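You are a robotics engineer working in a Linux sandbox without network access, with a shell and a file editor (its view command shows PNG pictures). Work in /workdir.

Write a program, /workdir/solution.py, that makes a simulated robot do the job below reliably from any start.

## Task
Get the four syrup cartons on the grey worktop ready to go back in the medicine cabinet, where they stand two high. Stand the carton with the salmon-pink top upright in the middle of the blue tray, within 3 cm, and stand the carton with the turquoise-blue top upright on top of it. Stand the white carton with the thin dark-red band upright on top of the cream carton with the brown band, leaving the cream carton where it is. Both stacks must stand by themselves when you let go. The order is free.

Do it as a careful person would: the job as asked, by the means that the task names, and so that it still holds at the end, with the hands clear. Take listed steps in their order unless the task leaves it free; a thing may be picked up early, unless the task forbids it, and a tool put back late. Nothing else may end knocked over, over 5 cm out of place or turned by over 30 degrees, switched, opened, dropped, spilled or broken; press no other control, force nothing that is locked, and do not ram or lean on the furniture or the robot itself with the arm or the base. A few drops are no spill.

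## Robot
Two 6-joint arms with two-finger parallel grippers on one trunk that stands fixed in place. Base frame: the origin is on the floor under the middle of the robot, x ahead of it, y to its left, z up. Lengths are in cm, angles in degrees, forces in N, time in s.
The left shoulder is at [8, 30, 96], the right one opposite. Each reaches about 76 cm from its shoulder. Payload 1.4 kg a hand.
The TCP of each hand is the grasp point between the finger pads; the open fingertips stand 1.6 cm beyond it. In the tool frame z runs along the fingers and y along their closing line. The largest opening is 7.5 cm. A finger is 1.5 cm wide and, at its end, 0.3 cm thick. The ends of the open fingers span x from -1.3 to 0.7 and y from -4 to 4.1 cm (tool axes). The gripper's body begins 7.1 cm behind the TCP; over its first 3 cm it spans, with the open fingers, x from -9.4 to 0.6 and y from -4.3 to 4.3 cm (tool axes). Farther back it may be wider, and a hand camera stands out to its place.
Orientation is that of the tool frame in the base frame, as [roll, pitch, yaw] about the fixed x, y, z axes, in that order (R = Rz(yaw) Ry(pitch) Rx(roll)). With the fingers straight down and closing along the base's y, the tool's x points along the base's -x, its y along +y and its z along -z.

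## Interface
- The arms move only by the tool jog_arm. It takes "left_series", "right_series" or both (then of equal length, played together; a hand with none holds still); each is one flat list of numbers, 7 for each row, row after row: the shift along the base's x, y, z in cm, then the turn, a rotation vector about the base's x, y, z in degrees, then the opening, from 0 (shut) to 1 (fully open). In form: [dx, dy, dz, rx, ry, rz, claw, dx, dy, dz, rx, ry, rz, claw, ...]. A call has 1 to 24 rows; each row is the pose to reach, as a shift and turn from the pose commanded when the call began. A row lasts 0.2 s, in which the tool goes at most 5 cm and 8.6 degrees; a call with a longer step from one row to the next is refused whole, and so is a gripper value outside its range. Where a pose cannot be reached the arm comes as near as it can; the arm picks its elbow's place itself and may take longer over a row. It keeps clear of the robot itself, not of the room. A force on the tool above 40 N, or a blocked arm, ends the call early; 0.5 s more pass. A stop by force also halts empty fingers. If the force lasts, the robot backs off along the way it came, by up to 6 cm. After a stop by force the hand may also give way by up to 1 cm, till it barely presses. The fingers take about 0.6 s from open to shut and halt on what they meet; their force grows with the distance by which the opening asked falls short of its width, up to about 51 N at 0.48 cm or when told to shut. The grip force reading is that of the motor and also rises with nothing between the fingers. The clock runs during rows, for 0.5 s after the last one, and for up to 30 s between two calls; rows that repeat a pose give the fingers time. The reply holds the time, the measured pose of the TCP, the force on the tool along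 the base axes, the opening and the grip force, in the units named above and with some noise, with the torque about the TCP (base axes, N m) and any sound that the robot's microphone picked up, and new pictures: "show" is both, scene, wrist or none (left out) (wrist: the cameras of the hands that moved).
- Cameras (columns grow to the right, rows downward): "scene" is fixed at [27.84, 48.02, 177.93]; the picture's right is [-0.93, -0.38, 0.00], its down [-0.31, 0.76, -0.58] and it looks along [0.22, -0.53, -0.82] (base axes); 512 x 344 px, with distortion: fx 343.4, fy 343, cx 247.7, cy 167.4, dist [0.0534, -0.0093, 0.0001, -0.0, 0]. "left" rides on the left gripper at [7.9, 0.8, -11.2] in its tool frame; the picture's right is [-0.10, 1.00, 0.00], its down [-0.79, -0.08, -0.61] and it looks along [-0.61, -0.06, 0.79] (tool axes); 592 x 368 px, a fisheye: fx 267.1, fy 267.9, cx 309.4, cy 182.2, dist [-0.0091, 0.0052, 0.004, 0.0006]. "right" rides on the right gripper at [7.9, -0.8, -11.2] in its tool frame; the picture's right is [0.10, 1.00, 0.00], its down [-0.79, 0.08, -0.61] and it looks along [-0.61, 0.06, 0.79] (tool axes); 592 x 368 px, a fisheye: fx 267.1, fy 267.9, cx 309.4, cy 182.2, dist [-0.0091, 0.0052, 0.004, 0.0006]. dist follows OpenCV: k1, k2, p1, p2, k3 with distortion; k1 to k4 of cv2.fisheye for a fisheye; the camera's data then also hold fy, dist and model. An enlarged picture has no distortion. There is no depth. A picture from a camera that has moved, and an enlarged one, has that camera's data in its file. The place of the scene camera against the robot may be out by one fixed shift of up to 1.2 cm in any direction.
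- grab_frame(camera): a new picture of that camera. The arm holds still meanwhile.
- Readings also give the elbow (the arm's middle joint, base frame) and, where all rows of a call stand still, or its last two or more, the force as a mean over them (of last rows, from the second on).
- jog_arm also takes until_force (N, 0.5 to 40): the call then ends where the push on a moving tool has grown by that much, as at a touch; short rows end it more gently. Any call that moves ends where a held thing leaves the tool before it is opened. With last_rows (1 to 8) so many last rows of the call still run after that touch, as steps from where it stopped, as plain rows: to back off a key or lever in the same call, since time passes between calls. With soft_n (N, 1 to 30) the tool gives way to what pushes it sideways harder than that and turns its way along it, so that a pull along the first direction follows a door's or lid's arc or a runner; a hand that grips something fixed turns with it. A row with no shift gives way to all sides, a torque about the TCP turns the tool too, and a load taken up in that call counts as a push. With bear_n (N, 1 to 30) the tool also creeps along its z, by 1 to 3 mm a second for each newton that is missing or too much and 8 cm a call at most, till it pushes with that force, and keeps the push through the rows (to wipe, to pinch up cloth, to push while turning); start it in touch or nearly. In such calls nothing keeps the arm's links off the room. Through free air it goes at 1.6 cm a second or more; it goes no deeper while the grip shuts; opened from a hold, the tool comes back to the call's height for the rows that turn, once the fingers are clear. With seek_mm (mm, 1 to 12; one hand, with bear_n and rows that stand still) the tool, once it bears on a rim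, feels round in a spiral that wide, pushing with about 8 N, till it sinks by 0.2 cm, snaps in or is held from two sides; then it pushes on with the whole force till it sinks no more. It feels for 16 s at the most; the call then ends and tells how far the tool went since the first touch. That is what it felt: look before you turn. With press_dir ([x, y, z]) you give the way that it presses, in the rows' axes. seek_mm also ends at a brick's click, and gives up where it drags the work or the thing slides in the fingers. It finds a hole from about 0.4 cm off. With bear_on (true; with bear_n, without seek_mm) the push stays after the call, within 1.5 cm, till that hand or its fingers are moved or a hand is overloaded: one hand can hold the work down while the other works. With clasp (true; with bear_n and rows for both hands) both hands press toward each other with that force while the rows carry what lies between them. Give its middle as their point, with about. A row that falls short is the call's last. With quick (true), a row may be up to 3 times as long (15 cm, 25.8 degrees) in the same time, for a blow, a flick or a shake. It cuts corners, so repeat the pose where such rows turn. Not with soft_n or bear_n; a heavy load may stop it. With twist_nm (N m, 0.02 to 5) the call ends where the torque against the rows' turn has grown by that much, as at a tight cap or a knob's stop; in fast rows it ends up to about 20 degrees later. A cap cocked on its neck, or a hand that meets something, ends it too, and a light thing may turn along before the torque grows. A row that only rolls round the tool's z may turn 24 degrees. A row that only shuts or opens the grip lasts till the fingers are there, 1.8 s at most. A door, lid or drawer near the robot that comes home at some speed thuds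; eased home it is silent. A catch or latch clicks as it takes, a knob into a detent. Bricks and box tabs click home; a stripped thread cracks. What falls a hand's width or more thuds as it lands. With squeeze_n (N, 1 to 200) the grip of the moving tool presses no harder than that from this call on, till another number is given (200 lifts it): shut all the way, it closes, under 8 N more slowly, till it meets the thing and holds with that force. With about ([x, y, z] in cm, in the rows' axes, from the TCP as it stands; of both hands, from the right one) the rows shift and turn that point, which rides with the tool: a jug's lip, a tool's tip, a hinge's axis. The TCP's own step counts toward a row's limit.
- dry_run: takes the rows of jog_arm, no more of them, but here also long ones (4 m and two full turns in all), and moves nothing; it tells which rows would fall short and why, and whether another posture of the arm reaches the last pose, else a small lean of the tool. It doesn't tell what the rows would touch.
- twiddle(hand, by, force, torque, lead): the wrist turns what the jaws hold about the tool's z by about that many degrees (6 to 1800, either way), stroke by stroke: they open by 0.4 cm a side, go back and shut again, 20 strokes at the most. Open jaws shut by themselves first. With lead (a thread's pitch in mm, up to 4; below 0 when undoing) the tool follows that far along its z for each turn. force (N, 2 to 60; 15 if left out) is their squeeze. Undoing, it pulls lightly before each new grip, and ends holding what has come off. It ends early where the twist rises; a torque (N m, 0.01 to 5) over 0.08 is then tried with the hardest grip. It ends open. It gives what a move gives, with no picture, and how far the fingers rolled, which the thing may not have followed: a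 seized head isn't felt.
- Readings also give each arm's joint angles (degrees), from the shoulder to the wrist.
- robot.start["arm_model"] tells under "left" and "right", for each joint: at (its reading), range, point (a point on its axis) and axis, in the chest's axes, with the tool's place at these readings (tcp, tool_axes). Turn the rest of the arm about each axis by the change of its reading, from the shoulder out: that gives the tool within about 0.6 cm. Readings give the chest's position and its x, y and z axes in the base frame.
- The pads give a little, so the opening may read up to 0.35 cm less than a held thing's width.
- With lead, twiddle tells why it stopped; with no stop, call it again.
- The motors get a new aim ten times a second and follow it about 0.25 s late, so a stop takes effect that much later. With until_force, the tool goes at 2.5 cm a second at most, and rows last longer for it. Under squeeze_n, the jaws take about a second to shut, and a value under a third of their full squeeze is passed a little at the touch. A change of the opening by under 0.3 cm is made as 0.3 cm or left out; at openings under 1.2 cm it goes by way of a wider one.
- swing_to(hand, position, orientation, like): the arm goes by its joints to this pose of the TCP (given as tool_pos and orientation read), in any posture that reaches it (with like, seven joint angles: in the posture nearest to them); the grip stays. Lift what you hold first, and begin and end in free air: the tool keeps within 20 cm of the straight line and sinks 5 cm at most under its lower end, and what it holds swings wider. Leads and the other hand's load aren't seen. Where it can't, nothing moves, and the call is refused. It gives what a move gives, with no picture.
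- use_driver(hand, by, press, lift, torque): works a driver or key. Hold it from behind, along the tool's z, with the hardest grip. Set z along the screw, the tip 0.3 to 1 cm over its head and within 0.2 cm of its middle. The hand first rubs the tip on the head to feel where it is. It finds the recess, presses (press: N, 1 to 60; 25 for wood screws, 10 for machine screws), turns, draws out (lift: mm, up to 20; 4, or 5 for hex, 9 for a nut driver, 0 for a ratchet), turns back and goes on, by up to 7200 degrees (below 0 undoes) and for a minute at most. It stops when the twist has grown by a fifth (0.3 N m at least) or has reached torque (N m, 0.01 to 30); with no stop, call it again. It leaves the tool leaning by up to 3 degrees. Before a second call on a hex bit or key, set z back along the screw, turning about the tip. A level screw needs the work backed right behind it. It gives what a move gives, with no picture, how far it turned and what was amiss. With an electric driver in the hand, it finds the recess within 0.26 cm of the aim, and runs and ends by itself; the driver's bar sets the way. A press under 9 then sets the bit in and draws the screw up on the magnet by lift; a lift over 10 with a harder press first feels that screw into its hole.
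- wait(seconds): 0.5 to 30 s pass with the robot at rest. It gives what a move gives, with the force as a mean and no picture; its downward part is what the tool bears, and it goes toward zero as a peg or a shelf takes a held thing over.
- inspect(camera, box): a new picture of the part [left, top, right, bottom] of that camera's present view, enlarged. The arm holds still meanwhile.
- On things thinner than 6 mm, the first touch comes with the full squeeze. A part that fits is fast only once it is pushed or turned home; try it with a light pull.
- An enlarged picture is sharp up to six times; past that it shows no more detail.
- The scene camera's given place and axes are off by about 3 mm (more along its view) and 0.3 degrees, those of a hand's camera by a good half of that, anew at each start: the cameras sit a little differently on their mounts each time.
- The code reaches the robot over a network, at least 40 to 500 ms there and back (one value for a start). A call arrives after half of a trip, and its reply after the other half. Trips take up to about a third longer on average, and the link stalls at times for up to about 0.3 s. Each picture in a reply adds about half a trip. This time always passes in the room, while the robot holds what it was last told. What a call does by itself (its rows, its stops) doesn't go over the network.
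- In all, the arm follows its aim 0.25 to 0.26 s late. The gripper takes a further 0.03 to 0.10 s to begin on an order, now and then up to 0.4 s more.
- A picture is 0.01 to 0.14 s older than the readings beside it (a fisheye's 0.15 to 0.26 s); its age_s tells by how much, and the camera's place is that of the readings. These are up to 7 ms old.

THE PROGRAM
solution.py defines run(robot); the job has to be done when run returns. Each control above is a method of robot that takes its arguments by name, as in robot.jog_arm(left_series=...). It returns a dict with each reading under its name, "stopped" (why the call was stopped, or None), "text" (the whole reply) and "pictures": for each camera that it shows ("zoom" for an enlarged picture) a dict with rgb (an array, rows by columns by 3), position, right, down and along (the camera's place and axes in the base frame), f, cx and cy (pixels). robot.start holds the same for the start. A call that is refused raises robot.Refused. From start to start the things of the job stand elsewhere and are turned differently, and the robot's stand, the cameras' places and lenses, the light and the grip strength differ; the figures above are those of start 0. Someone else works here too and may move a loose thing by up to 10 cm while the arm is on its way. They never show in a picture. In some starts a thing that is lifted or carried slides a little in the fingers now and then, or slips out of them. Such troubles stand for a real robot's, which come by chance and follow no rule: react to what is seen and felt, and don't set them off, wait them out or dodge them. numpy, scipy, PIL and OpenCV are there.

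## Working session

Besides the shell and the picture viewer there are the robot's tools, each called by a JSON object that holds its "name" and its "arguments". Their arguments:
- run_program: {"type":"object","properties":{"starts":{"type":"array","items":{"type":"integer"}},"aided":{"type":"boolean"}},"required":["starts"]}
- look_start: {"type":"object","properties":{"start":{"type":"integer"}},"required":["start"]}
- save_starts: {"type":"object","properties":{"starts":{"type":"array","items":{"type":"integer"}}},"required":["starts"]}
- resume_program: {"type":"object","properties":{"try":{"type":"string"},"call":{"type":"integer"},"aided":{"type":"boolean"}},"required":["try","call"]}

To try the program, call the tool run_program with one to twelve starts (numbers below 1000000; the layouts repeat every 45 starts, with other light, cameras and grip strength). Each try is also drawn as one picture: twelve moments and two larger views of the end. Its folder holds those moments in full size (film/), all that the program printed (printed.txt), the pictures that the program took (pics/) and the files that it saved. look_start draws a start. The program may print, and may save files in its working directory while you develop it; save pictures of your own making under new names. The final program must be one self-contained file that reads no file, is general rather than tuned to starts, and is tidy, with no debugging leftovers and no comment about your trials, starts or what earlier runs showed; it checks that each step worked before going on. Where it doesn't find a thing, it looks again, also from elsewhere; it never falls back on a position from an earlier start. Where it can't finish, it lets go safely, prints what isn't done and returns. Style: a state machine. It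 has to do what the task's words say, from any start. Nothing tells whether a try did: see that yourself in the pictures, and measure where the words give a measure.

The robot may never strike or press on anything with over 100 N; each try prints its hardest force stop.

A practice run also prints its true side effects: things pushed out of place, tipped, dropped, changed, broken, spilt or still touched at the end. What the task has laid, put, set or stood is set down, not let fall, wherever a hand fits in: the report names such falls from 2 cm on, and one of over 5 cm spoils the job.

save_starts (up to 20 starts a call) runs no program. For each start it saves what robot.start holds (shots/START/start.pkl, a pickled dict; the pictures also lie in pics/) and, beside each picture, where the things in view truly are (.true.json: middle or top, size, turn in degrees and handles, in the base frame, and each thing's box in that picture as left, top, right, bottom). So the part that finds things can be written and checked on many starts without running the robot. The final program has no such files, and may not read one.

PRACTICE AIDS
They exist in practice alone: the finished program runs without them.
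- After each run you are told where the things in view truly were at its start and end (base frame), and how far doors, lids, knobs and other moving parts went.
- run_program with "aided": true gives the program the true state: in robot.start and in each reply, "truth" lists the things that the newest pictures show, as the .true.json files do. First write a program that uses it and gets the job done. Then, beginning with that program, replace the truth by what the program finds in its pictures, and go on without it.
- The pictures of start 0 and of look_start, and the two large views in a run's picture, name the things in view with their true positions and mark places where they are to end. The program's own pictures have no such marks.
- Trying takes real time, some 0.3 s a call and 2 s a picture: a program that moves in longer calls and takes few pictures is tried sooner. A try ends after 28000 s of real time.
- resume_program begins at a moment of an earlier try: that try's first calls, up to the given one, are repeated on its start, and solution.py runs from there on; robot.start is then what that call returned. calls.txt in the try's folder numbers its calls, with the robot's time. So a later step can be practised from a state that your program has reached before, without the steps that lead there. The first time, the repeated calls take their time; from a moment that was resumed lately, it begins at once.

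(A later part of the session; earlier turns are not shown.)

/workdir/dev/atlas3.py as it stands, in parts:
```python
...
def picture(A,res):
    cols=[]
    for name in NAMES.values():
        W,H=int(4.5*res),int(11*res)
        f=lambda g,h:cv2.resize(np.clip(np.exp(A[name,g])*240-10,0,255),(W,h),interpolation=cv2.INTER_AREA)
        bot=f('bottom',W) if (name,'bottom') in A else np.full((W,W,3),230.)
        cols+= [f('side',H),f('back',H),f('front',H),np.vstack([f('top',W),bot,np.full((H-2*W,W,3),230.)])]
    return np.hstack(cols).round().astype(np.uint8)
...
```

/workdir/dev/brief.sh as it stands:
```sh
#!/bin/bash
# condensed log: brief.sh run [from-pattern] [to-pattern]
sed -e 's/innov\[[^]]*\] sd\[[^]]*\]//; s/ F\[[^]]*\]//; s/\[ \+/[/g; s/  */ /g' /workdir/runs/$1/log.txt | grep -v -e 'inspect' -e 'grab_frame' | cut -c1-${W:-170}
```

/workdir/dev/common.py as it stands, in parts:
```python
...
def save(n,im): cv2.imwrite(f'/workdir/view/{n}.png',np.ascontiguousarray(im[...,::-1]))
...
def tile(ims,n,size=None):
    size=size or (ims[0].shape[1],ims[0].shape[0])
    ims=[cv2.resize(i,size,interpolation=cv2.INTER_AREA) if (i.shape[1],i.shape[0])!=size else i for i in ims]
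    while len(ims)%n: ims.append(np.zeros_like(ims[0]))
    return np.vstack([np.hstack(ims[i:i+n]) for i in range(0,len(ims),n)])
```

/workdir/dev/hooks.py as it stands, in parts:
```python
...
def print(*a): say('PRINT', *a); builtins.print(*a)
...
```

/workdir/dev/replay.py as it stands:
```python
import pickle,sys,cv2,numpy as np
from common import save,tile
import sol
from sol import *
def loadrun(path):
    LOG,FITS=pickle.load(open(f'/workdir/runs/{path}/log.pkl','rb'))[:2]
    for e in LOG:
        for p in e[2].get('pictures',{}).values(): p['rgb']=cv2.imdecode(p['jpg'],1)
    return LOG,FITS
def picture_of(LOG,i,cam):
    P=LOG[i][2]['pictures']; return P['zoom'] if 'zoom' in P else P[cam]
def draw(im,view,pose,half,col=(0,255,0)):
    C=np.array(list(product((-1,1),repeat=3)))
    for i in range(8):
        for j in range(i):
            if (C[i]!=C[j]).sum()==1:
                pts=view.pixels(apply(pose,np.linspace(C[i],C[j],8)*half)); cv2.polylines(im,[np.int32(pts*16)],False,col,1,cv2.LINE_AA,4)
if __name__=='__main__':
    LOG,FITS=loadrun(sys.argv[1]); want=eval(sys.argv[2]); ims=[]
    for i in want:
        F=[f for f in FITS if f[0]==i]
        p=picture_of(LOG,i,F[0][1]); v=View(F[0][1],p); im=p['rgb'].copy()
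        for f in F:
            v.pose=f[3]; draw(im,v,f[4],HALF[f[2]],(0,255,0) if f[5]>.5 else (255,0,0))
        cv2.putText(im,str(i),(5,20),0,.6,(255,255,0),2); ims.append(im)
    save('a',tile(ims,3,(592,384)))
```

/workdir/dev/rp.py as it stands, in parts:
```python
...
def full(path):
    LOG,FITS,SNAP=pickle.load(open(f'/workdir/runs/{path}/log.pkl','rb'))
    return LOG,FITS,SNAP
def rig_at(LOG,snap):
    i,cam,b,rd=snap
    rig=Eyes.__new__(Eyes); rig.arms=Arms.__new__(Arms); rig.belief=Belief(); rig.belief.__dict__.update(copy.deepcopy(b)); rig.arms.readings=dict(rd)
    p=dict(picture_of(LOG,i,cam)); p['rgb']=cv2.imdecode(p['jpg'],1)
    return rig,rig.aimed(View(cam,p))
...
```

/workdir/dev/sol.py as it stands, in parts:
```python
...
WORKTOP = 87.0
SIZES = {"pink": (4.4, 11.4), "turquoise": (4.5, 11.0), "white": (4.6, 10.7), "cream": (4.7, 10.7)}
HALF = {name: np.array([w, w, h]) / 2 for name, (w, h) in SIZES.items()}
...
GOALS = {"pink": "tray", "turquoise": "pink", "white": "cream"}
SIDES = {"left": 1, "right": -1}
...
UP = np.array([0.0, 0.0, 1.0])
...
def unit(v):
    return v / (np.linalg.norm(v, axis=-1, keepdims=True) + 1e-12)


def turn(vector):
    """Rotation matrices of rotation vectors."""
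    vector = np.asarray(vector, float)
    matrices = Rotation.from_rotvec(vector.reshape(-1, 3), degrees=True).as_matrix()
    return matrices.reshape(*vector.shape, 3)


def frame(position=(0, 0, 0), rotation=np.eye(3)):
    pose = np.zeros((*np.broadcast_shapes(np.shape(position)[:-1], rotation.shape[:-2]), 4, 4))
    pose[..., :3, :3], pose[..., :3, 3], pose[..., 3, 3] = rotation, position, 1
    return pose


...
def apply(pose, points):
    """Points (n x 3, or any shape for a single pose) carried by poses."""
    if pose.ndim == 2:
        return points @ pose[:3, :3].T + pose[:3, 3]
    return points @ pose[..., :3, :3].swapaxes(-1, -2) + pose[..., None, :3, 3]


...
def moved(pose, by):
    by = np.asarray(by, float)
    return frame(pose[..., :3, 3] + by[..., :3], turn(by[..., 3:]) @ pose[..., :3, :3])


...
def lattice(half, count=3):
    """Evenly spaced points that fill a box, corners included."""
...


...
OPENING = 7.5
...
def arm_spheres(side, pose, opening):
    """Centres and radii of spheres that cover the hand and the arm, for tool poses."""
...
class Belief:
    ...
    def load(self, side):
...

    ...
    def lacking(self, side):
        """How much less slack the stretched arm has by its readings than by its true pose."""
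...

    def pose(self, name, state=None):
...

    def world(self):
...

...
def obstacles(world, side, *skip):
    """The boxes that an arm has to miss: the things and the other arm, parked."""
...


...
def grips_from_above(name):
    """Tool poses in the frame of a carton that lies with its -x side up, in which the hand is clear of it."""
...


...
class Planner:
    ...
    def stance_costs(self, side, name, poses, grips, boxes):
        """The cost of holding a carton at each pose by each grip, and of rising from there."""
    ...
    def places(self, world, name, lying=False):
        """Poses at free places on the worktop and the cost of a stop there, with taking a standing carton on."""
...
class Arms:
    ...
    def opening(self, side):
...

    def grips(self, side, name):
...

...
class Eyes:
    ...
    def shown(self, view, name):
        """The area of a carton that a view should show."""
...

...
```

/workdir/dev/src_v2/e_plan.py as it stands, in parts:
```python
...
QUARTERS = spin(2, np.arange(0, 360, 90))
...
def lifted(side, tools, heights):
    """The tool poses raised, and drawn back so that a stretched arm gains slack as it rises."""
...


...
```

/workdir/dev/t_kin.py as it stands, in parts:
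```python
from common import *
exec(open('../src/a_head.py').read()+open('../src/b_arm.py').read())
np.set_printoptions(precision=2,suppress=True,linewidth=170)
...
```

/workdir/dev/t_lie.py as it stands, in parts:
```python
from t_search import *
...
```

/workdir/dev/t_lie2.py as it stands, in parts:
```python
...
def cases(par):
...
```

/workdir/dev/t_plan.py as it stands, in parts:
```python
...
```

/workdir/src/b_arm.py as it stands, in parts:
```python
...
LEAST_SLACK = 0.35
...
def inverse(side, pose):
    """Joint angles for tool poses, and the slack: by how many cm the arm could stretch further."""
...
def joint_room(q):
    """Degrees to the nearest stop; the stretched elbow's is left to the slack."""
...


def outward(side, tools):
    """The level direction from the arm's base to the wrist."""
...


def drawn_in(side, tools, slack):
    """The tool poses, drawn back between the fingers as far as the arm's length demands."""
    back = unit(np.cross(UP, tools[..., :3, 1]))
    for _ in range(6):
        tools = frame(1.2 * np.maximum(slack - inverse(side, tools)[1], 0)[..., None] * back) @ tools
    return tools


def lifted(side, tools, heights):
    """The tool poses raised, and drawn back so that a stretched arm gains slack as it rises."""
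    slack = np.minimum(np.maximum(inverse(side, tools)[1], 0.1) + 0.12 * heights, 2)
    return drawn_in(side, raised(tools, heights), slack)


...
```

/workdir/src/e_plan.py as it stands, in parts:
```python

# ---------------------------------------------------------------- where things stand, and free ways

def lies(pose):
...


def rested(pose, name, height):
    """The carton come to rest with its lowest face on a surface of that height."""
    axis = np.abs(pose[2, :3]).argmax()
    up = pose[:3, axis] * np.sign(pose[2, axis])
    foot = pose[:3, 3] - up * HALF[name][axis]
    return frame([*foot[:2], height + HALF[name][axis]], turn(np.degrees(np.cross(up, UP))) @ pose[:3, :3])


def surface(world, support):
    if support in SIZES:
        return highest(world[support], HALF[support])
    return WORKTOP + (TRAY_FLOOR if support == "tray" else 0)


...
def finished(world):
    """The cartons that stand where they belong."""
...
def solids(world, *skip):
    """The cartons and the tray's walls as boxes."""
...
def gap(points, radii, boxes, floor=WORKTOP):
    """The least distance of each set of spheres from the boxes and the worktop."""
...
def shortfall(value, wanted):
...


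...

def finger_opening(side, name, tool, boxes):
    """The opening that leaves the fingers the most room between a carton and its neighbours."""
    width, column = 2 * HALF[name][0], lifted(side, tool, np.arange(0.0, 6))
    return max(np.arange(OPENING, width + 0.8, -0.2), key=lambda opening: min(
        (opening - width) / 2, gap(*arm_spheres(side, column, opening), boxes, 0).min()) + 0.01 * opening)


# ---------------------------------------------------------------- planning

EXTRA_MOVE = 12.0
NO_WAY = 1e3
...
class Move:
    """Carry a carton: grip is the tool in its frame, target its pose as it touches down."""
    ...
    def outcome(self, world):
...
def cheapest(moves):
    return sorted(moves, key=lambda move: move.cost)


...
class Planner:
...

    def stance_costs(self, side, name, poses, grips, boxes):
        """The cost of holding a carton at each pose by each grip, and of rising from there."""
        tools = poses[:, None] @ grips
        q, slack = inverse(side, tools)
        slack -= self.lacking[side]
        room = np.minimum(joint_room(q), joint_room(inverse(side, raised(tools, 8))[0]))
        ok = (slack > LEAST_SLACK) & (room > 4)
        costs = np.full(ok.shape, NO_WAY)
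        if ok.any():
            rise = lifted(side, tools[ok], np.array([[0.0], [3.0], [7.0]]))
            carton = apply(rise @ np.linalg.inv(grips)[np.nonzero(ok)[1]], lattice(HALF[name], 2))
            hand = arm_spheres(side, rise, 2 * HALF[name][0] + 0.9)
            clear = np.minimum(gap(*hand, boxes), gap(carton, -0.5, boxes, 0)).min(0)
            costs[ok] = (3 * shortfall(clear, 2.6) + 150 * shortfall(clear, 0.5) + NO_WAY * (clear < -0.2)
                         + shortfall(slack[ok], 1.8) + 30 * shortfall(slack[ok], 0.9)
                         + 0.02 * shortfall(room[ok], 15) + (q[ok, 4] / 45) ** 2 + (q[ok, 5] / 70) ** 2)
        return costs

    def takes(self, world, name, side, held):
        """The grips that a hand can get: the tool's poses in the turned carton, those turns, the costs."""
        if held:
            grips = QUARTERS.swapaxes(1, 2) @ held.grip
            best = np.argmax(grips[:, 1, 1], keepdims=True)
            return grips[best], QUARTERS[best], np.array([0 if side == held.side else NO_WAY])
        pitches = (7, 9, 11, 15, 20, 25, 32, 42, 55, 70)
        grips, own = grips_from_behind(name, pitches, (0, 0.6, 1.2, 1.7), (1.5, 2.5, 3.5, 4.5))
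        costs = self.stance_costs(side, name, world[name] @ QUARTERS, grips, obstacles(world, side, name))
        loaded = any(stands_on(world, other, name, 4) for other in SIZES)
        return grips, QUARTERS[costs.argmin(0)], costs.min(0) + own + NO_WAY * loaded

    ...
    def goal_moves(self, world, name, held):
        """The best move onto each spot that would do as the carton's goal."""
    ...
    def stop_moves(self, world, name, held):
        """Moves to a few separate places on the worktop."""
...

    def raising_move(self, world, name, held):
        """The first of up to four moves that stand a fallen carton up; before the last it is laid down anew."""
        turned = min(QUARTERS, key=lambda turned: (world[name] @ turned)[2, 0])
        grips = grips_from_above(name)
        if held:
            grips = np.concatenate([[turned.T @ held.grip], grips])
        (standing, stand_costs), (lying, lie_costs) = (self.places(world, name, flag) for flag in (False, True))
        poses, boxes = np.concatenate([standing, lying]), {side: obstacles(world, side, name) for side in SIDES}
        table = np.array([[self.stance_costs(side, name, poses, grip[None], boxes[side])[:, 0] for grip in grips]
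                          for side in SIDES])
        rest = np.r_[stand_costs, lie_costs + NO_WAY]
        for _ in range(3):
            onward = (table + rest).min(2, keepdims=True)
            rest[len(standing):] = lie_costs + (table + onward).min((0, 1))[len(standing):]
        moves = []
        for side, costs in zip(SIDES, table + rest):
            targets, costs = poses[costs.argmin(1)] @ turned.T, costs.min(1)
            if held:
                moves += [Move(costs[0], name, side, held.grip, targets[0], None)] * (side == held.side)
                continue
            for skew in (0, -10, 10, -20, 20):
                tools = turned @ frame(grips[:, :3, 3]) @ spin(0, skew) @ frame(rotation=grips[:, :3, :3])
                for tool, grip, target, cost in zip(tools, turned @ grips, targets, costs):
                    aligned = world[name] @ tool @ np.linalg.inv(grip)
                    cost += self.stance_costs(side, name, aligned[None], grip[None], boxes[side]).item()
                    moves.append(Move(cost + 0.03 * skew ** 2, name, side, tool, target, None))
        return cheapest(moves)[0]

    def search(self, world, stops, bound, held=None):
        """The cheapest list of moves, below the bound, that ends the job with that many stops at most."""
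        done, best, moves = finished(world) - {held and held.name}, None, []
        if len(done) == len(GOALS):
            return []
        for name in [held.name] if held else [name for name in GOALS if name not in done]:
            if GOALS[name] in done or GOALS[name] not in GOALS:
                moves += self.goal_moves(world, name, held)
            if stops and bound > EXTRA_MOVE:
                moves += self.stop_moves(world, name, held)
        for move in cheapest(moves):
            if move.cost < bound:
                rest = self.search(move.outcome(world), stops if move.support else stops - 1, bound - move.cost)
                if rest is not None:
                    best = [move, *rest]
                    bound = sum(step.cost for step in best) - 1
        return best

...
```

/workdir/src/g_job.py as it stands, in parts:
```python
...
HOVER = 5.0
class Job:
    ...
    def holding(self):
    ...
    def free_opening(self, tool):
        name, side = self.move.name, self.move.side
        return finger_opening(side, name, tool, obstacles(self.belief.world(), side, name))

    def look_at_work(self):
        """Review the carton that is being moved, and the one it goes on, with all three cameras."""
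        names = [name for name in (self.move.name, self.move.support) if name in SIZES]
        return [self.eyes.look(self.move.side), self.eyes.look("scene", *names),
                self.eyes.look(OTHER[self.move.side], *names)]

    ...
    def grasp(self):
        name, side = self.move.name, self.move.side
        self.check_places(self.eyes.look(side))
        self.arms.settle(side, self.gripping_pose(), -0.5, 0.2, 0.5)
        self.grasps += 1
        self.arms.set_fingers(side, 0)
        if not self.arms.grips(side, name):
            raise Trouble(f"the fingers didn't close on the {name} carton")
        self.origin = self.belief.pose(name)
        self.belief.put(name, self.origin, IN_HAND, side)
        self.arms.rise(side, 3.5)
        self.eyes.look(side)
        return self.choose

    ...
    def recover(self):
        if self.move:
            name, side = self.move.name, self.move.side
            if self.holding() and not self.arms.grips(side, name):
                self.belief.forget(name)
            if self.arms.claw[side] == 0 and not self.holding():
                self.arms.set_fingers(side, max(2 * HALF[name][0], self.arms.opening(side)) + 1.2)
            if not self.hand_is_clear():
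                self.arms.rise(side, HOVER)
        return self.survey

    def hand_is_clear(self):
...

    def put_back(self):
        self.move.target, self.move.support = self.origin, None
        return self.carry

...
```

```bash
cd /workdir/dev && cat > t_lie4.py <<'EOF'
from t_lie2 import *
for par in (0,1):
  for s,name,W,P in cases(par):
    if s not in (0,12,17,22): continue
    turned=min(QUARTERS,key=lambda t:(W[name]@t)[2,0]); grips=grips_from_above(name)
    lying,lc=P.places(W,name,True); st,sc=P.places(W,name)
    print(s,len(grips),len(lying),len(st),{k:v[:2,3].round().tolist() for k,v in W.items()})
    for side in SIDES:
        B=obstacles(W,side,name); f=P.stance_costs(side,name,(W[name]@turned)[None],grips,B)[0]
        for k in np.flatnonzero(f<1000):
            c=P.stance_costs(side,name,lying,grips[k][None],B)[:,0]; ok=c<200; d=lying[ok]
            print('  ',side,grips[k][2,3].round(1),np.degrees(np.arcsin(-grips[k][2,2])).round(),grips[k][1,1].round(),f[k].round(),ok.sum(),sorted(set(np.degrees(np.arctan2(d[:,1,2],d[:,0,2])).round().astype(int).tolist())))
EOF
python t_lie4.py
```

```text
0 58 532 824 {'pink': [67.0, -14.0], 'turquoise': [65.0, -27.0], 'white': [60.0, 12.0], 'cream': [50.0, -1.0], 'tray': [81.0, -10.0]}
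   right -2.9 -58.0 1.0 13.0 93 [-68, -45, -22, 0, 22, 45, 68, 90]
   right -2.9 -50.0 1.0 12.0 89 [-68, -45, -22, 0, 22, 45, 68, 90]
   right -2.9 -40.0 1.0 11.0 84 [-68, -45, -22, 0, 22, 45, 68, 90]
12 58 324 536 {'pink': [58.0, 4.0], 'turquoise': [51.0, -13.0], 'white': [54.0, 12.0], 'cream': [44.0, 1.0], 'tray': [80.0, 6.0]}
   left 3.7 -58.0 1.0 12.0 34 [-90, -68, -45, -22, 0, 22, 45]
   left 3.7 -50.0 1.0 3.0 23 [-90, -68, -45, -22, 0, 22, 45]
   left 3.7 -40.0 1.0 7.0 17 [-90, -68, -45, -22, 0, 22, 45]
   left 0.4 -40.0 1.0 35.0 23 [-90, -68, -45, -22, 0, 22, 45]
22 60 276 408 {'pink': [58.0, -8.0], 'turquoise': [70.0, -16.0], 'white': [57.0, 11.0], 'cream': [48.0, -3.0], 'tray': [76.0, -8.0]}
17 60 570 788 {'pink': [52.0, -3.0], 'turquoise': [54.0, -25.0], 'white': [45.0, 11.0], 'cream': [50.0, 6.0], 'tray': [75.0, -6.0]}
   left 0.0 -58.0 1.0 12.0 80 [-90, -68, -45, -22, 0, 22, 45]
   left -3.2 -58.0 1.0 12.0 86 [-68, -45, -22, 0, 22, 45]
   left 0.0 -50.0 1.0 8.0 70 [-90, -68, -45, -22, 0, 22, 45]
   left -3.2 -50.0 1.0 4.0 74 [-68, -45, -22, 0, 22, 45]
   left 0.0 -40.0 1.0 29.0 54 [-90, -68, -45, -22, 0, 22, 45]
   left -3.2 -40.0 1.0 4.0 64 [-68, -45, -22, 0, 22, 45]
   left -3.2 -28.0 1.0 10.0 36 [-68, -45, -22, 0, 22, 45]
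   right 0.0 -58.0 1.0 12.0 49 [-45, -22, 0, 22, 45, 68, 90]
   right -3.2 -58.0 1.0 12.0 45 [-45, -22, 0, 22, 45, 68]
   right 0.0 -50.0 1.0 8.0 44 [-45, -22, 0, 22, 45, 68, 90]
   right -3.2 -50.0 1.0 4.0 42 [-45, -22, 0, 22, 45, 68, 90]
   right 0.0 -40.0 1.0 29.0 35 [-45, -22, 0, 22, 45, 68, 90]
   right -3.2 -40.0 1.0 4.0 35 [-45, -22, 0, 22, 45, 68, 90]
```

```bash
cd /workdir/src && python - <<'EOF'
def sub(f,a,b):
    s=open(f).read(); assert s.count(a)==1,(f,a,s.count(a)); open(f,'w').write(s.replace(a,b))
def between(f,a,b,new):
    s=open(f).read(); i=s.index(a); j=s.index(b,i) if b else len(s); open(f,'w').write(s[:i]+new+s[j:])
between('e_plan.py','def rested','def surface','''def nearest_axis(pose, way):
    """Which of a box's axes is nearest to a direction, and that axis pointing along with it."""
    shares = way @ pose[:3, :3]
    axis = np.abs(shares).argmax()
    return axis, pose[:3, axis] * np.sign(shares[axis])


def rested(pose, name, height):
    """The carton come to rest with its lowest face on a surface of that height."""
    axis, up = nearest_axis(pose, UP)
    foot = pose[:3, 3] - up * HALF[name][axis]
    return frame([*foot[:2], height + HALF[name][axis]], turn(np.degrees(np.cross(up, UP))) @ pose[:3, :3])


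def gripped(pose, tool):
    """The carton as the closing fingers turn it and push it to the middle between them."""
    local, closing = np.linalg.inv(tool) @ pose, np.array([0, 1, 0])
    local = frame(rotation=turn(np.degrees(np.cross(nearest_axis(local, closing)[1], closing)))) @ local
    local[1, 3] = 0
    return tool @ local


''')
between('e_plan.py','def finger_opening','# ------','''def finger_opening(side, name, tool, boxes):
    """The opening that leaves the fingers the most room between a carton and its neighbours."""
    column = lifted(side, tool, np.arange(0.0, 6))
    return max(np.arange(OPENING, 2 * HALF[name][0] + 0.8, -0.2),
               key=lambda opening: gap(*arm_spheres(side, column, opening), boxes, 0).min() + 0.01 * opening)


''')
between('e_plan.py','    def raising_move',None,'''    def onward_targets(self, world, name, grips):
        """For each hand and grip on a fallen carton: where best to set it down, and the cost until it stands."""
        (standing, stand_costs), (lying, lie_costs) = (self.places(world, name, flag) for flag in (False, True))
        poses = np.concatenate([standing, lying])
        table = np.array([[self.stance_costs(side, name, poses, grip[None], obstacles(world, side, name))[:, 0]
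                           for grip in grips] for side in SIDES])
        rest = np.r_[stand_costs, lie_costs + NO_WAY]
        for _ in range(3):
            onward = (table + rest).min(2, keepdims=True)
            rest[len(standing):] = lie_costs + (table + onward).min((0, 1))[len(standing):]
        return {side: (poses[costs.argmin(1)], costs.min(1)) for side, costs in zip(SIDES, table + rest)}

    def raising_moves(self, world, name, held):
        """Moves that stand a fallen carton up, or lay it so that it can be. Fingers set askew turn it as they shut."""
        turned = min(QUARTERS, key=lambda turned: (world[name] @ turned)[2, 0])
        grips = turned @ grips_from_above(name)
        if held:
            targets, costs = self.onward_targets(world, name, turned.T @ np.array([held.grip, *grips]))[held.side]
            return [Move(costs[0], name, held.side, held.grip, targets[0] @ turned.T, None)]
        moves = []
        for side, (targets, costs) in self.onward_targets(world, name, turned.T @ grips).items():
            for (grip, target, cost), skew in product(zip(grips, targets, costs), (0, -10, 10, -20, 20)):
                tool = moved(world[name] @ grip, [0, 0, 0, 0, 0, skew])
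                cost += 0.03 * skew ** 2 + self.stance_costs(
                    side, name, gripped(world[name], tool)[None], grip[None], obstacles(world, side, name)).item()
                moves.append(Move(cost, name, side, np.linalg.inv(world[name]) @ tool, target @ turned.T, None))
        return moves

    def next_moves(self, world, held, stopping):
        done, moves = finished(world) - {held and held.name}, []
        for name in [held.name] if held else [name for name in GOALS if name not in done]:
            if GOALS[name] in done or GOALS[name] not in GOALS:
                moves += self.goal_moves(world, name, held)
            if stopping:
                moves += self.stop_moves(world, name, held)
        return cheapest(moves)

    def search(self, world, stops, bound, held=None):
        """The cheapest list of moves, below the bound, that ends the job with that many stops at most."""
        if not held and len(finished(world)) == len(GOALS):
            return []
        best = None
        for move in self.next_moves(world, held, stops and bound > EXTRA_MOVE):
            if move.cost < bound:
                rest = self.search(move.outcome(world), stops if move.support else stops - 1, bound - move.cost)
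                if rest is not None:
                    best = [move, *rest]
                    bound = sum(step.cost for step in best) - 1
        return best

    def plan(self, world, held):
        """The next moves: stand up a fallen carton; else do the whole job; else do any part of it."""
        fallen = [name for name in ([held.name] if held else SIZES) if lies(world[name])]
        moves = [move for name in fallen for move in self.raising_moves(world, name, held) if move.cost < NO_WAY]
        best, bound = cheapest(moves)[:1], NO_WAY
        for stops in range(0 if fallen else 3):
            best = self.search(world, stops, bound, held) or best
            bound = sum(move.cost for move in best) if best else NO_WAY
            if bound < 55 * (stops + 1):
                break
        return best or self.next_moves(world, held, False)[:1]
''')
sub('e_plan.py','''    return sorted(moves, key=lambda move: move.cost)''','''    return sorted(moves, key=lambda move: move.cost)''')
sub('e_plan.py','''            if GOALS[name] in done or GOALS[name] not in GOALS:''','''            if GOALS[name] in done or GOALS[name] not in GOALS and not lies(world[GOALS[name]]):''')
sub('g_job.py','''        name, side = self.move.name, self.move.side
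        return finger_opening(side, name, tool, obstacles(self.belief.world(), side, name))''','''        side = self.move.side
        return finger_opening(side, self.move.name, tool, obstacles(self.belief.world(), side))''')
sub('g_job.py','self.origin = self.belief.pose(name)\n','self.origin = gripped(self.belief.pose(name), self.belief.tool(side))\n')
EOF
cd ../dev && python build.py hooks.py && (python t_lie.py 0 > /tmp/a.txt & python t_plan.py "(15,0,1,30,12,33,43,18,4,41,11,28,44,2,8)" 0 > /tmp/b.txt; wait); tail -4 /tmp/a.txt; cat /tmp/b.txt | sed 's/\.00//g'
```

```text
1761 lines
40 tu [ 48. -45.] r44 phi-159  ['r c20 [35. -1.]'] 2s
42 pi [ 47. -18.] r42 phi155  ['r c19 [ 43. -15.]'] 2s
44 wh [53.  2.] r55 phi74  ['r c76 [52.  9.]', 'l c24 [62.  9.]'] 2s
19 23
15 47 pi r c24 p15 s1.7 b2.5 l4 k1.1 o1.8 | tu r c22 p11 s1.2 b1.5 l8 k0.8 4s
0 48 pi r c25 p15 s1.7 b2.5 l4 k1.1 o1.8 | tu r c23 p11 s1.2 b1.5 l8 k0.7 3s
1 38 pi r c16 p15 s0.6 b2.5 l4 k0.8 o1.8 | tu r c21 p11 s1.2 b1.5 l8 k0.9 4s
30 37 pi l c14 p15 s0.6 b2.5 l4 k0.9 o1.8 | tu l c20 p11 s1.2 b1.5 l8 k1.1 4s
12 59 pi r c23 p42 s0.0 b1.5 l0 k4.5 STOP[44. 15.] | pi l c14 p15 s0.6 b2.5 l4 k1.2 o1.8 | tu l c21 p11 s0.6 b1.5 l8 k0.7 32s
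33 51 pi r c19 p55 s0.0 b2.5 l0 k14.1 STOP[ 45. -14.] | pi r c13 p15 s0.6 b2.5 l4 k1.2 o1.8 | tu r c19 p11 s0.6 b1.5 l8 k0.8 24s
43 43 pi r c24 p15 s0.6 b1.5 l4 k0.8 o1.8 | tu r c19 p11 s0.6 b1.5 l8 k1.0 4s
18 32 pi r c13 p15 s0.0 b2.5 l4 k0.9 o1.8 | tu r c18 p11 s0.6 b1.5 l8 k1.0 3s
4 37 pi r c18 p20 s1.7 b3.5 l4 k1.1 o1.8 | tu r c18 p15 s1.2 b2.5 l8 k1.0 3s
41 52 tu r c14 p42 s0.0 b4.5 l0 k1.9 STOP[ 70. -31.] | pi r c20 p15 s1.7 b2.5 l4 k0.9 o1.8 | tu r c17 p9 s1.2 b1.5 l4 k0.8 39s
11 43 pi l c10 p9 s0.6 b1.5 l0 k1.0 o1.0 | tu r c14 p42 s0.0 b4.5 l0 k1.7 STOP[49. 16.] | tu l c18 p11 s0.6 b1.5 l8 k0.9 73s
28 50 pi l c19 p42 s0.0 b1.5 l0 k16.4 STOP[44.  6.] | pi r c11 p20 s0.6 b3.5 l4 k1.0 o1.8 | tu r c20 p15 s0.6 b2.5 l8 k0.8 36s
44 42 tu r c21 p42 s1.2 b4.5 l0 k2.7 STOP[ 70. -23.] | pi r c14 p25 s1.2 b4.5 l4 k1.5 o1.8 | tu r c7 p20 s0.6 b3.5 l4 k0.8 23s
2 39 pi r c16 p11 s0.6 b1.5 l4 k1.3 o1.8 | tu r c21 p11 s1.2 b1.5 l8 k0.8 5s
8 18 pi r c16 p32 s1.2 b2.5 l0 k3.9 o0.0 | tu r c1 p25 s0.0 b4.5 l0 k1.7 4s
```

{"name": "resume_program", "arguments": {"try": "017_start91", "call": 89, "aided": true}}

```text
start 91: the program ran to its end; ended at 355 s after 170 calls; force stops 0; side effects: vitc is still touched; picture: runs/021_start91/film.png
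truly, at the start (base frame, cm): vitamin C syrup carton middle [57.3, -12.4, 92.7], turned 67.0 degrees; blue stock tray top [82.8, -17.7, 87.3], turned 171.0 degrees; multivitamin carton middle [64.7, -36.3, 92.5], turned -48.0 degrees; allergy syrup carton middle [53.8, 16.1, 92.3], turned -104.0 degrees; cough syrup carton middle [59.2, -3.6, 92.3], turned 62.0 degrees; top supply chest drawer middle [64.2, -10.0, 74.4], slid to 0.0 (shut 0.0, open 44.5); second supply chest drawer middle [64.2, -10.0, 60.9], slid to 0.0 (shut 0.0, open 44.5); blue stock tray middle [82.8, -17.7, 89.5], turned 171.0 degrees
truly, at the end (base frame, cm): vitamin C syrup carton middle [60.6, -12.5, 97.2], turned -103.0 degrees; blue stock tray top [82.8, -17.7, 87.3], turned 171.0 degrees; multivitamin carton middle [64.7, -36.3, 92.5], turned -48.0 degrees; allergy syrup carton middle [59.8, -4.1, 103.0], turned -117.0 degrees; cough syrup carton middle [59.2, -3.6, 92.3], turned 62.0 degrees; top supply chest drawer middle [64.2, -10.0, 74.4], slid to 0.0 (shut 0.0, open 44.5); blue stock tray middle [82.8, -17.7, 89.5], turned 171.0 degrees; second supply chest drawer middle [64.2, -10.0, 60.9], slid to 0.0 (shut 0.0, open 44.5)
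truly, parts that move: top supply chest drawer slides from 0 (shut) to 445 (open) mm: 0 at the start, 0 to 0 on the way, 0 at the end; second supply chest drawer slides from 0 (shut) to 445 (open) mm: 0 at the start, 0 to 0 on the way, 0 at the end; third supply chest drawer slides from 0 (shut) to 445 (open) mm: 0 at the start, 0 to 0 on the way, 0 at the end
Setback: the right arm didn't arrive.
Setback: the right arm has no free way.
Setback: the right arm has no free way.
Setback: the right arm has no free way.
Setback: the right arm has no free way.
Setback: the right arm has no free way.
Setback: the right arm has no free way.
Setback: the right arm has no free way.
Setback: the right arm has no free way.
Setback: the right arm has no free way.
Setback: the right arm has no free way.
Setback: the right arm has no free way.
Setback: the right arm has no free way.
Setback: the right arm has no free way.
Setback: the right arm has no free way.
Setback: the right arm has no free way.
Setback: the right arm has no free way.
Setback: the right arm has no free way.
Not done: pink on tray, turquoise on pink.
```

```bash
cd /workdir/dev && W=210 ./brief.sh 021_start91 | awk '/== choose/{f=1} f' | grep -v -e 'turquoise True' -e 'cream True' -e 'white True' | head -60;  python - <<'EOF'
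import pickle
L=pickle.load(open('/workdir/runs/021_start91/log.pkl','rb'))[0]
for i,e in enumerate(L[:100]):
    if e[0]=='jog_arm': print(i,e[2]['right_joint angles'], [l for l in e[2]['text'].split('\n') if 'allow' in l][:1])
EOF
```

```text
== choose 
 PLAN pi r c24 p50 s0.7 b5.3 l0 None[59.32 -24.35] 0.6s [-0.00 0.02]
== approach pink
 route clear 2.4 top 114 0.1s
 #61 t241.0 r 16r d[24.07 2.90 0.59] -> [49.24 -26.86 112.80] err[-0.53 -0.03 -0.14] 0.8deg sl5.46 o7.49 g0.0 
 #62 t245.1 r 16r d[16.48 10.75 -15.81] -> [66.11 -15.89 97.57] err[0.39 0.22 0.58] 1.1deg sl2.84 o7.49 g0.0 
 right pink True q0.62/9 T err[-0.20 -0.15 0.00] tilt=90
 scene pink True q0.77/26 T err[-0.16 -0.12 0.00] tilt=90
 left cream False q0.02/1 q0.02/1 T err[-0.14 -0.14 0.05]
 left turquoise False q0.00/0 q0.08/2 T err[-0.03 -0.08 -0.00]
 left pink True q0.69/18 T err[0.17 -0.54 -0.00] tilt=90
 scene pink True q0.74/25 T err[0.18 -0.53 -0.00] tilt=90
 scene white None q0.41/4 q0.41/4 T err[0.22 -0.57 0.06]
 tray scene True q0.98 [83.13 -18.26] T err[0.22 -0.51]
 #67 t250.9 r 4r d[0.00 0.00 0.00] -> [66.10 -15.91 97.52] err[-0.01 -0.02 -0.05] 0.1deg sl2.87 o7.49 g0.1 
 #68 t253.0 r 6r d[-0.74 0.05 -1.89] -> [65.32 -15.91 94.30] err[-0.04 -0.05 -1.33] 1.7deg sl4.27 o7.49 g0.1 
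 right pink True q0.63/13 T err[0.16 -0.51 -0.00] tilt=90
 right white None q0.72/4 T err[0.22 -0.55 0.06]
 #70 t255.5 r 4r d[0.05 0.09 0.02] -> [65.38 -15.78 94.32] err[0.01 0.04 -0.00] 0.4deg sl4.97 o7.49 g0.0 
 #71 t257.8 r 7r d[0.02 -0.03 -3.61] -> [65.47 -15.76 92.25] err[0.07 0.05 1.54] 1.3deg sl6.00 o7.49 g0.1 
== grasp pink
 right pink True q0.81/11 T err[0.16 -0.50 -0.00] tilt=90
 #73 t260.4 r 5r d[-0.15 0.00 -1.43] -> [65.35 -15.75 90.88] err[0.03 0.01 0.06] 0.4deg sl6.14 o7.49 g0.1 
 #74 t263.7 r 4r d[0.00 0.00 0.00] -> [65.38 -15.73 90.75] err[0.03 0.02 -0.13] 0.2deg sl6.08 o4.36 g19.2 
 #75 t265.8 r 6r d[-0.02 -0.00 3.50] -> [64.70 -15.97 92.11] err[-0.66 -0.24 -2.14] 2.9deg sl5.17 o4.36 g19.8 
 #76 t268.0 r 6r d[0.67 0.24 2.14] -> [65.43 -15.73 93.46] err[0.06 0.00 -0.79] 0.7deg sl4.88 o4.36 g19.1 
 right pink True q0.86/11 grip[0.72 -0.08 0.20] p49.5 tilt89.9 low89.66 T err[0.07 -0.44 0.17] tilt=89
== choose pink
 PLAN pi r c20 p50 s0.7 b5.5 l0 None[59.32 -24.35] 0.3s [0.11 -0.50]
== carry pink
 route clear 2.0 top 104 0.1s
 #78 t274.9 r 24r d[-3.86 0.77 8.12] -> [61.85 -14.92 103.10] err[0.28 0.04 1.52] 3.3deg sl0.13 o4.36 g19.6 
 #79 t278.8 r 24r d[-2.50 -10.45 -4.43] -> [61.98 -18.01 102.90] err[2.63 7.36 4.23] 10.9deg sl0.36 o4.36 g19.7 right hand out of reach, approached as far as the arm can: row 15 (row 15: joint 6 at its end (1 i
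 route clear 2.6 top 102 0.1s
 #80 t280.4 r 10r d[-2.62 -7.34 -4.34] -> [61.91 -17.76 101.49] err[2.55 7.59 2.93] 9.4deg sl0.12 o4.36 g19.0 right hand out of reach, approached as far as the arm can: row 3 (row 3: joint 6 at its end (1 is at
 route clear 2.6 top 102 0.1s
 #81 t282.0 r 12r d[-2.55 -7.59 -2.93] -> [61.71 -16.51 100.36] err[2.35 8.84 1.80] 9.8deg sl0.04 o4.36 g19.9 right hand out of reach, approached as far as the arm can: row 3 (row 3: joint 6 at its end (1 is at
TROUBLE the right arm didn't arrive
PRINT Setback: the right arm didn't arrive.
== recover pink
== survey pink
 left pink True q0.71/30 grip[0.73 -0.01 0.25] p49.5 tilt6.1 low93.07 T err[0.27 -0.46 -0.04] tilt=6
 left cream False q0.08/3 q0.07/3 T err[0.18 -0.48 0.05]
 right pink True q0.87/11 grip[0.89 0.09 0.19] p49.6 tilt6.5 low93.07 T err[0.34 -0.49 -0.02] tilt=6
== choose pink
 PLAN pi r c21 p50 s0.9 b5.5 l0 None[59.32 -24.35] | pi r c14 p15 s0.6 b2.5 l4 tray[80.80 -18.48] | tu r c21 p11 s1.2 b1.5 l8 pink[80.12 -18.59] 0.5s [0.17 -0.38]
== carry pink
 route clear 0.5 top 98 0.1s
 #86 t287.3 r 12r d[-2.28 -8.88 -1.58] -> [61.23 -14.05 98.78] err[1.80 11.34 -0.00] 11.3deg sl0.03 o4.36 g19.9 right hand out of reach, approached as far as the arm can: row 3 (row 3: joint 4, 6 at its end (1 
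 route clear -1.5 top 98 0.1s
TROUBLE the right arm has no free way
PRINT Setback: the right arm has no free way.
== recover pink
== survey pink
 left pink True q0.71/29 grip[0.91 0.11 0.21] p49.7 tilt6.1 low91.42 T err[0.27 -0.49 0.07] tilt=6
 left cream False q0.07/3 q0.07/3 T err[0.20 -0.40 0.05]
 left turquoise False q0.25/3 q0.25/3 T err[0.23 -0.38 -0.01]
 right pink True q0.86/11 grip[0.94 0.09 0.27] p49.5 tilt6.2 low91.40 T err[0.29 -0.49 0.06] tilt=6
 right white None q0.47/3 T err[0.25 -0.42 0.06]
 right cream None q0.58/4 T err[0.20 -0.39 0.05]
61 [2.6, 10.8, 0.0, 67.0, 57.6, 87.1, 4.9] ["right joints allow a turn about the tool's z of: [110.0, -120.0]"]
62 [16.5, 46.9, 0.0, 52.0, 32.2, 108.0, 22.8] ["right joints allow a turn about the tool's z of: [90.0, -140.0]"]
67 [16.4, 46.9, 0.0, 52.0, 32.2, 107.9, 22.7] ["right joints allow a turn about the tool's z of: [90.0, -140.0]"]
68 [16.4, 45.6, 0.0, 60.7, 26.1, 107.1, 22.8] ["right joints allow a turn about the tool's z of: [90.0, -140.0]"]
70 [16.3, 44.0, 0.0, 64.6, 21.9, 106.5, 23.4] ["right joints allow a turn about the tool's z of: [90.0, -140.0]"]
71 [16.4, 44.2, 0.0, 69.6, 15.7, 106.6, 23.4] ["right joints allow a turn about the tool's z of: [90.0, -140.0]"]
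73 [16.4, 45.3, 0.0, 70.2, 15.0, 106.6, 23.4] ["right joints allow a turn about the tool's z of: [90.0, -140.0]"]
74 [16.4, 45.5, 0.0, 70.1, 15.0, 106.7, 23.5] ["right joints allow a turn about the tool's z of: [90.0, -140.0]"]
75 [16.4, 45.3, 0.0, 65.6, 22.8, 106.7, 23.5] ["right joints allow a turn about the tool's z of: [90.0, -140.0]"]
76 [16.4, 45.2, 0.0, 63.9, 22.3, 106.7, 23.6] ["right joints allow a turn about the tool's z of: [90.0, -140.0]"]
78 [8.9, 53.5, 0.0, 23.1, 70.3, 83.0, 75.4] ["right joints allow a turn about the tool's z of: [40.0, 0.0]"]
79 [-0.4, 55.3, 0.0, 27.3, 76.7, 56.9, 117.4] ["right joints allow a turn about the tool's z of: [0.0, 0.0]"]
80 [-0.2, 59.5, 0.0, 21.6, 80.9, 56.7, 117.5] ["right joints allow a turn about the tool's z of: [0.0, 0.0]"]
81 [1.1, 62.3, 0.0, 18.3, 82.9, 56.8, 117.5] ["right joints allow a turn about the tool's z of: [0.0, 0.0]"]
86 [3.7, 63.5, 0.0, 19.4, 82.1, 56.8, 117.7] ["right joints allow a turn about the tool's z of: [0.0, 0.0]"]
```

```bash
cd /workdir/dev && grep -n -B3 -A3 'left cream False' ../runs/021_start91/log.txt | grep -e '#' -e cream | cut -c1-120 | head -12; python - <<'EOF'
from rp import *
LOG,FITS,SNAP=full('021_start91')
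ims=[]
for s in [s for s in SNAP if s[1]=='left'][:4]:
    rig,v=rig_at(LOG,s); print(s[0],rig.shown(v,'cream')); im=v.picture['rgb'].copy(); im[v.free==0,1]//=2
    for n in SIZES:
        if n in rig.belief.anchor: draw(im,v,rig.belief.pose(n),HALF[n])
    ims.append(im)
save('a',tile(ims,2,(592,368)))
EOF
```

```text
38-  #19 inspect {'camera': 'scene', 'box': [171, 129, 281, 204]}
39-     identify scene cream at[59.00 -3.20 92.35] tilt0 True q0.50/17 q0.40/13 q0.50/17 q0.08/3 innov[ 0.01  0.02 -0.58
40-  #20 grab_frame {'camera': 'left'}
41:     left cream False q0.05/2 q0.00/0  T err[0.26 0.18 0.05]
43-  #21 inspect {'camera': 'scene', 'box': [277, 231, 381, 300]}
134-  #64 inspect {'camera': 'scene', 'box': [233, 170, 324, 231]}
136-  #65 inspect {'camera': 'left', 'box': [181, 58, 280, 119]}
137:     left cream False q0.02/1 q0.02/1  T err[-0.14 -0.14  0.05]
186-  #83 grab_frame {'camera': 'left'}
189:     left cream False q0.08/3 q0.07/3  T err[ 0.18 -0.48  0.05]
191-  #84 inspect {'camera': 'scene', 'box': [182, 136, 276, 199]}
192-     scene cream True q0.73/16 innov[ 0.05  0.03 -0.12 -0.14 -0.11 -0.11] sd[0.08 0.10 0.15] T err[ 0.20 -0.47  0.05
20 51.34115498466702
65 46.895236633430095
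83 56.03336905921106
88 46.0221838572912
```

View /workdir/view/a.png

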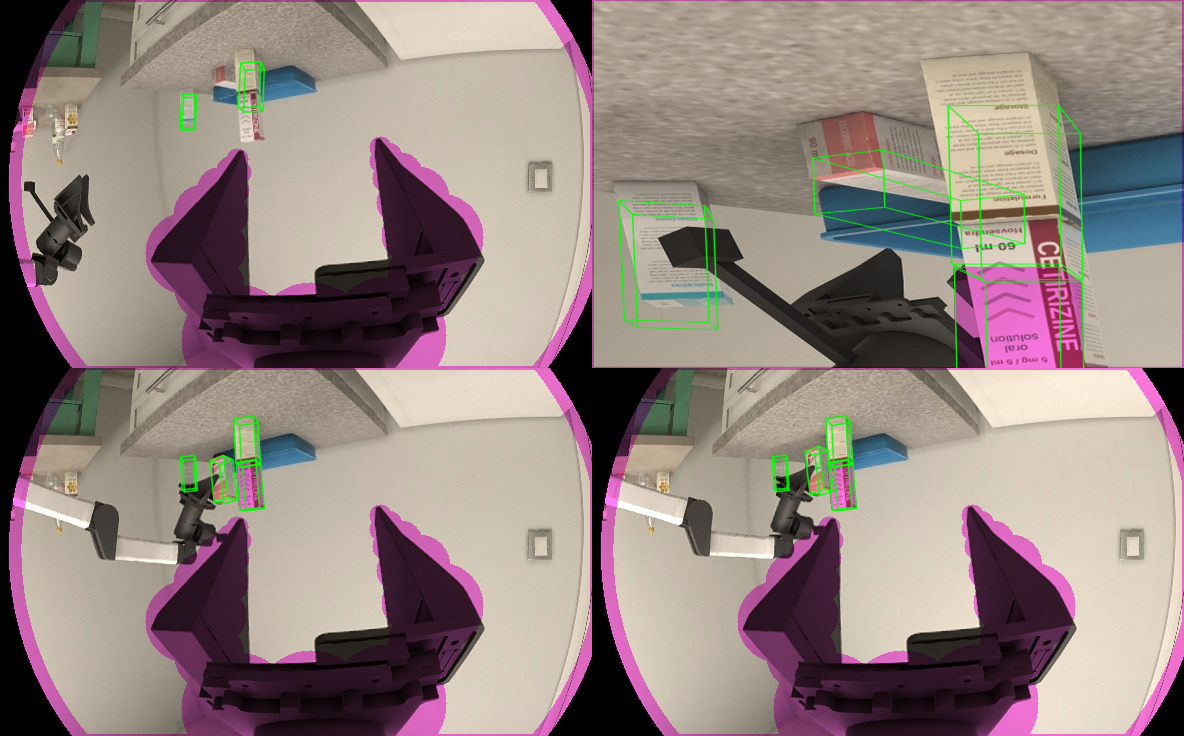

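```bash
cd /workdir/src && python - <<'EOF'
def sub(f,a,b):
    s=open(f).read(); assert s.count(a)==1,(f,a,s.count(a)); open(f,'w').write(s.replace(a,b))
def between(f,a,b,new):
    s=open(f).read(); i=s.index(a); j=s.index(b,i) if b else len(s); open(f,'w').write(s[:i]+new+s[j:])
between('b_arm.py','def drawn_in','def lifted','''def drawn_in(side, tools, slack):
    """The tool poses, drawn back as far as the arm's length demands: between the fingers, if that gains enough."""
    out, between = outward(side, tools), unit(np.cross(UP, tools[..., :3, 1]))
    gain = -(out * between).sum(-1, keepdims=True)
    back = np.where(np.abs(gain) > 0.65, np.sign(gain) * between, -out)
    for _ in range(6):
        tools = frame(1.2 * np.maximum(slack - inverse(side, tools)[1], 0)[..., None] * back) @ tools
    return tools


''')
between('e_plan.py','    def stance_costs','    def takes','''    def stance_costs(self, side, name, poses, grips, boxes):
        """The cost of holding a carton at each pose by each grip, and of rising from there."""
        tools = poses[:, None] @ grips
        q, slack = inverse(side, tools)
        slack -= self.lacking[side]
        ok = (slack > LEAST_SLACK) & (joint_room(q) > 5)
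        costs = np.full(ok.shape, NO_WAY)
        if ok.any():
            tools, q, slack = tools[ok], q[ok], slack[ok]
            rise = lifted(side, tools, np.array([[0.0], [3.0], [8.0]]))
            room = joint_room(inverse(side, rise)[0]).min(0)
            aside = (np.linalg.inv(tools) @ rise[-1])[:, 1, 3]
            carton = apply(rise @ np.linalg.inv(grips)[np.nonzero(ok)[1]], lattice(HALF[name], 2))
            hand = arm_spheres(side, rise, 2 * HALF[name][0] + 0.9)
            clear = np.minimum(gap(*hand, boxes), gap(carton, -0.5, boxes, 0)).min(0)
            costs[ok] = (3 * shortfall(clear, 2.6) + 150 * shortfall(clear, 0.5) + 15 * aside ** 2
                         + shortfall(slack, 1.8) + 30 * shortfall(slack, 0.9) + 0.06 * shortfall(room, 15)
                         + (q[:, 4] / 45) ** 2 + (q[:, 5] / 70) ** 2 + NO_WAY * ((clear < -0.2) | (room < 5)))
        return costs

''')
between('g_job.py','            if not self.hand_is_clear():','    def put_back','''            if self.headroom() < 2:
                self.arms.rise(side, HOVER)
        return self.survey

''')
sub('g_job.py','''    def look_at_work(self):''','''    def headroom(self):
        """How far the working hand and its load are from the things; an empty one, also from a carton's height."""
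        name, side, world = self.move.name, self.move.side, self.belief.world()
        hand = arm_spheres(side, self.belief.tool(side), self.arms.opening(side))
        if not self.holding():
            return gap(*hand, solids(world), WORKTOP + 2 * HALF[name][2])
        load = apply(world[name], lattice(HALF[name]))
        return min(gap(*hand, solids(world, name)), gap(load, 0, solids(world, name)))

    def look_at_work(self):''')
EOF
cd ../dev && python build.py hooks.py && (python t_lie.py 0 > /tmp/a.txt & python t_plan.py "(15,0,12,43,11,44)" 0 > /tmp/b.txt; wait); cat /tmp/a.txt /tmp/b.txt | sed 's/\.00//g'
```

```text
1766 lines
0 pi [ 67. -14.] r63 phi-13 tray ['r c278 [ 50. -15.]', 'r c251 [53.  9.]', 'l c40 [ 50. -15.]'] 3s
2 wh [55. 14.] r51 phi-118  ['r c69 [ 54. -22.]', 'r c27 [ 54. -22.]'] 1s
4 tu [ 64. -24.] r59 phi81  ['l c1 [54. -0.]', 'r c21 [76. -3.]', 'FAIL'] 3s
6 pi [76. -9.] r73 phi37 tray ['l c0 [47.  0.]', 'FAIL'] 2s
8 wh [57. -8.] r56 phi-4  ['r c110 [53. -1.]', 'l c74 [53. -1.]', 'r c32 [ 46. -33.]'] 2s
10 tu [52. -9.] r51 phi-176  ['r c35 [ 46. -26.]'] 1s
12 pi [58.  4.] r58 phi0  ['l c99 [44. 15.]', 'r c71 [44. 11.]', 'l c19 [44. 11.]'] 3s
14 wh [49.  5.] r50 phi28  ['r c40 [44. 12.]', 'l c21 [44.  0.]'] 3s
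16 tu [73. -8.] r71 phi161 tray ['r c33 [ 45. -20.]'] 1s
18 pi [ 65. -15.] r61 phi-110  ['r c131 [ 49. -26.]'] 1s
20 wh [54. -1.] r56 phi-127  ['l c58 [45. 11.]', 'r c23 [ 45. -25.]'] 2s
22 tu [ 70. -16.] r65 phi-6 tray ['l c0 [48. -3.]', 'r c6 [76. -8.]', 'FAIL'] 4s
24 pi [72. -2.] r71 phi1 tray ['l c1 [57. -4.]', 'FAIL'] 2s
26 wh [50.  0.] r53 phi19  ['l c65 [48.  3.]', 'r c40 [44. 11.]', 'l c21 [44.  7.]'] 4s
28 tu [ 67. -19.] r62 phi-64  ['r c158 [48.  6.]', 'l c36 [44. 10.]'] 3s
30 pi [59.  1.] r60 phi45  ['l c45 [ 45. -10.]', 'r c21 [45. -2.]'] 2s
32 wh [45. 18.] r41 phi-160  ['l c49 [54. 14.]', 'l c28 [58. 14.]'] 2s
34 tu [ 77. -26.] r71 phi-5 tray ['r c1 [63. -4.]', 'r c115 [ 50. -10.]', 'r c80 [50. -6.]', 'l c42 [ 54. -14.]'] 4s
36 pi [ 55. -18.] r51 phi36  ['l c1 [54. -8.]', 'r c62 [47.  4.]', 'l c24 [47.  4.]'] 3s
38 wh [46.  8.] r46 phi-27  ['l c73 [48.  9.]', 'r c55 [45. 13.]', 'l c21 [45.  9.]'] 3s
40 tu [ 48. -45.] r44 phi-159  ['r c20 [35. -1.]'] 2s
42 pi [ 47. -18.] r42 phi155  ['r c19 [ 43. -15.]'] 2s
44 wh [53.  2.] r55 phi74  ['r c124 [45.  9.]', 'r c93 [52.  9.]', 'l c25 [62.  9.]'] 3s
18 23
15 47 pi r c24 p15 s1.7 b2.5 l4 k1.1 o1.8 | tu r c22 p11 s1.2 b1.5 l8 k0.8 3s
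0 48 pi r c25 p15 s1.7 b2.5 l4 k1.1 o1.8 | tu r c23 p11 s1.2 b1.5 l8 k0.7 3s
12 59 pi r c23 p42 s0.0 b1.5 l0 k4.5 STOP[44. 15.] | pi l c14 p15 s0.6 b2.5 l4 k1.2 o1.8 | tu l c21 p11 s0.6 b1.5 l8 k0.7 31s
43 43 pi r c24 p15 s0.6 b1.5 l4 k0.8 o1.8 | tu r c19 p11 s0.6 b1.5 l8 k1.0 4s
11 43 pi l c10 p9 s0.6 b1.5 l0 k1.0 o1.0 | tu r c14 p42 s0.0 b4.5 l0 k1.7 STOP[49. 16.] | tu l c18 p11 s0.6 b1.5 l8 k0.9 69s
44 42 tu r c21 p42 s1.2 b4.5 l0 k2.7 STOP[ 70. -23.] | pi r c14 p25 s1.2 b4.5 l4 k1.5 o1.8 | tu r c7 p20 s0.6 b3.5 l4 k0.8 22s
```

{"name": "resume_program", "arguments": {"try": "017_start91", "call": 89, "aided": true}}

```text
start 91: the program ran to its end; ended at 481 s after 206 calls; force stops 0; side effects: none; picture: runs/022_start91/film.png
truly, at the start (base frame, cm): vitamin C syrup carton middle [57.3, -12.4, 92.7], turned 67.0 degrees; blue stock tray top [82.8, -17.7, 87.3], turned 171.0 degrees; multivitamin carton middle [64.7, -36.3, 92.5], turned -48.0 degrees; allergy syrup carton middle [53.8, 16.1, 92.3], turned -104.0 degrees; cough syrup carton middle [59.2, -3.6, 92.3], turned 62.0 degrees; top supply chest drawer middle [64.2, -10.0, 74.4], slid to 0.0 (shut 0.0, open 44.5); second supply chest drawer middle [64.2, -10.0, 60.9], slid to 0.0 (shut 0.0, open 44.5); blue stock tray middle [82.8, -17.7, 89.5], turned 171.0 degrees
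truly, at the end (base frame, cm): vitamin C syrup carton middle [81.4, -17.9, 93.1], turned -81.0 degrees; multivitamin carton middle [81.2, -17.9, 104.3], turned 9.0 degrees; allergy syrup carton middle [59.8, -4.1, 103.0], turned -117.0 degrees; cough syrup carton middle [59.2, -3.6, 92.3], turned 62.0 degrees
truly, parts that move: top supply chest drawer slides from 0 (shut) to 445 (open) mm: 0 at the start, 0 to 0 on the way, 0 at the end; second supply chest drawer slides from 0 (shut) to 445 (open) mm: 0 at the start, 0 to 0 on the way, 0 at the end; third supply chest drawer slides from 0 (shut) to 445 (open) mm: 0 at the start, 0 to 0 on the way, 0 at the end
Setback: the right arm stopped: stopped in row 6 (right hand): the held thing left the tool; the commanded pose is now the measured one.
Both stacks stand.
```

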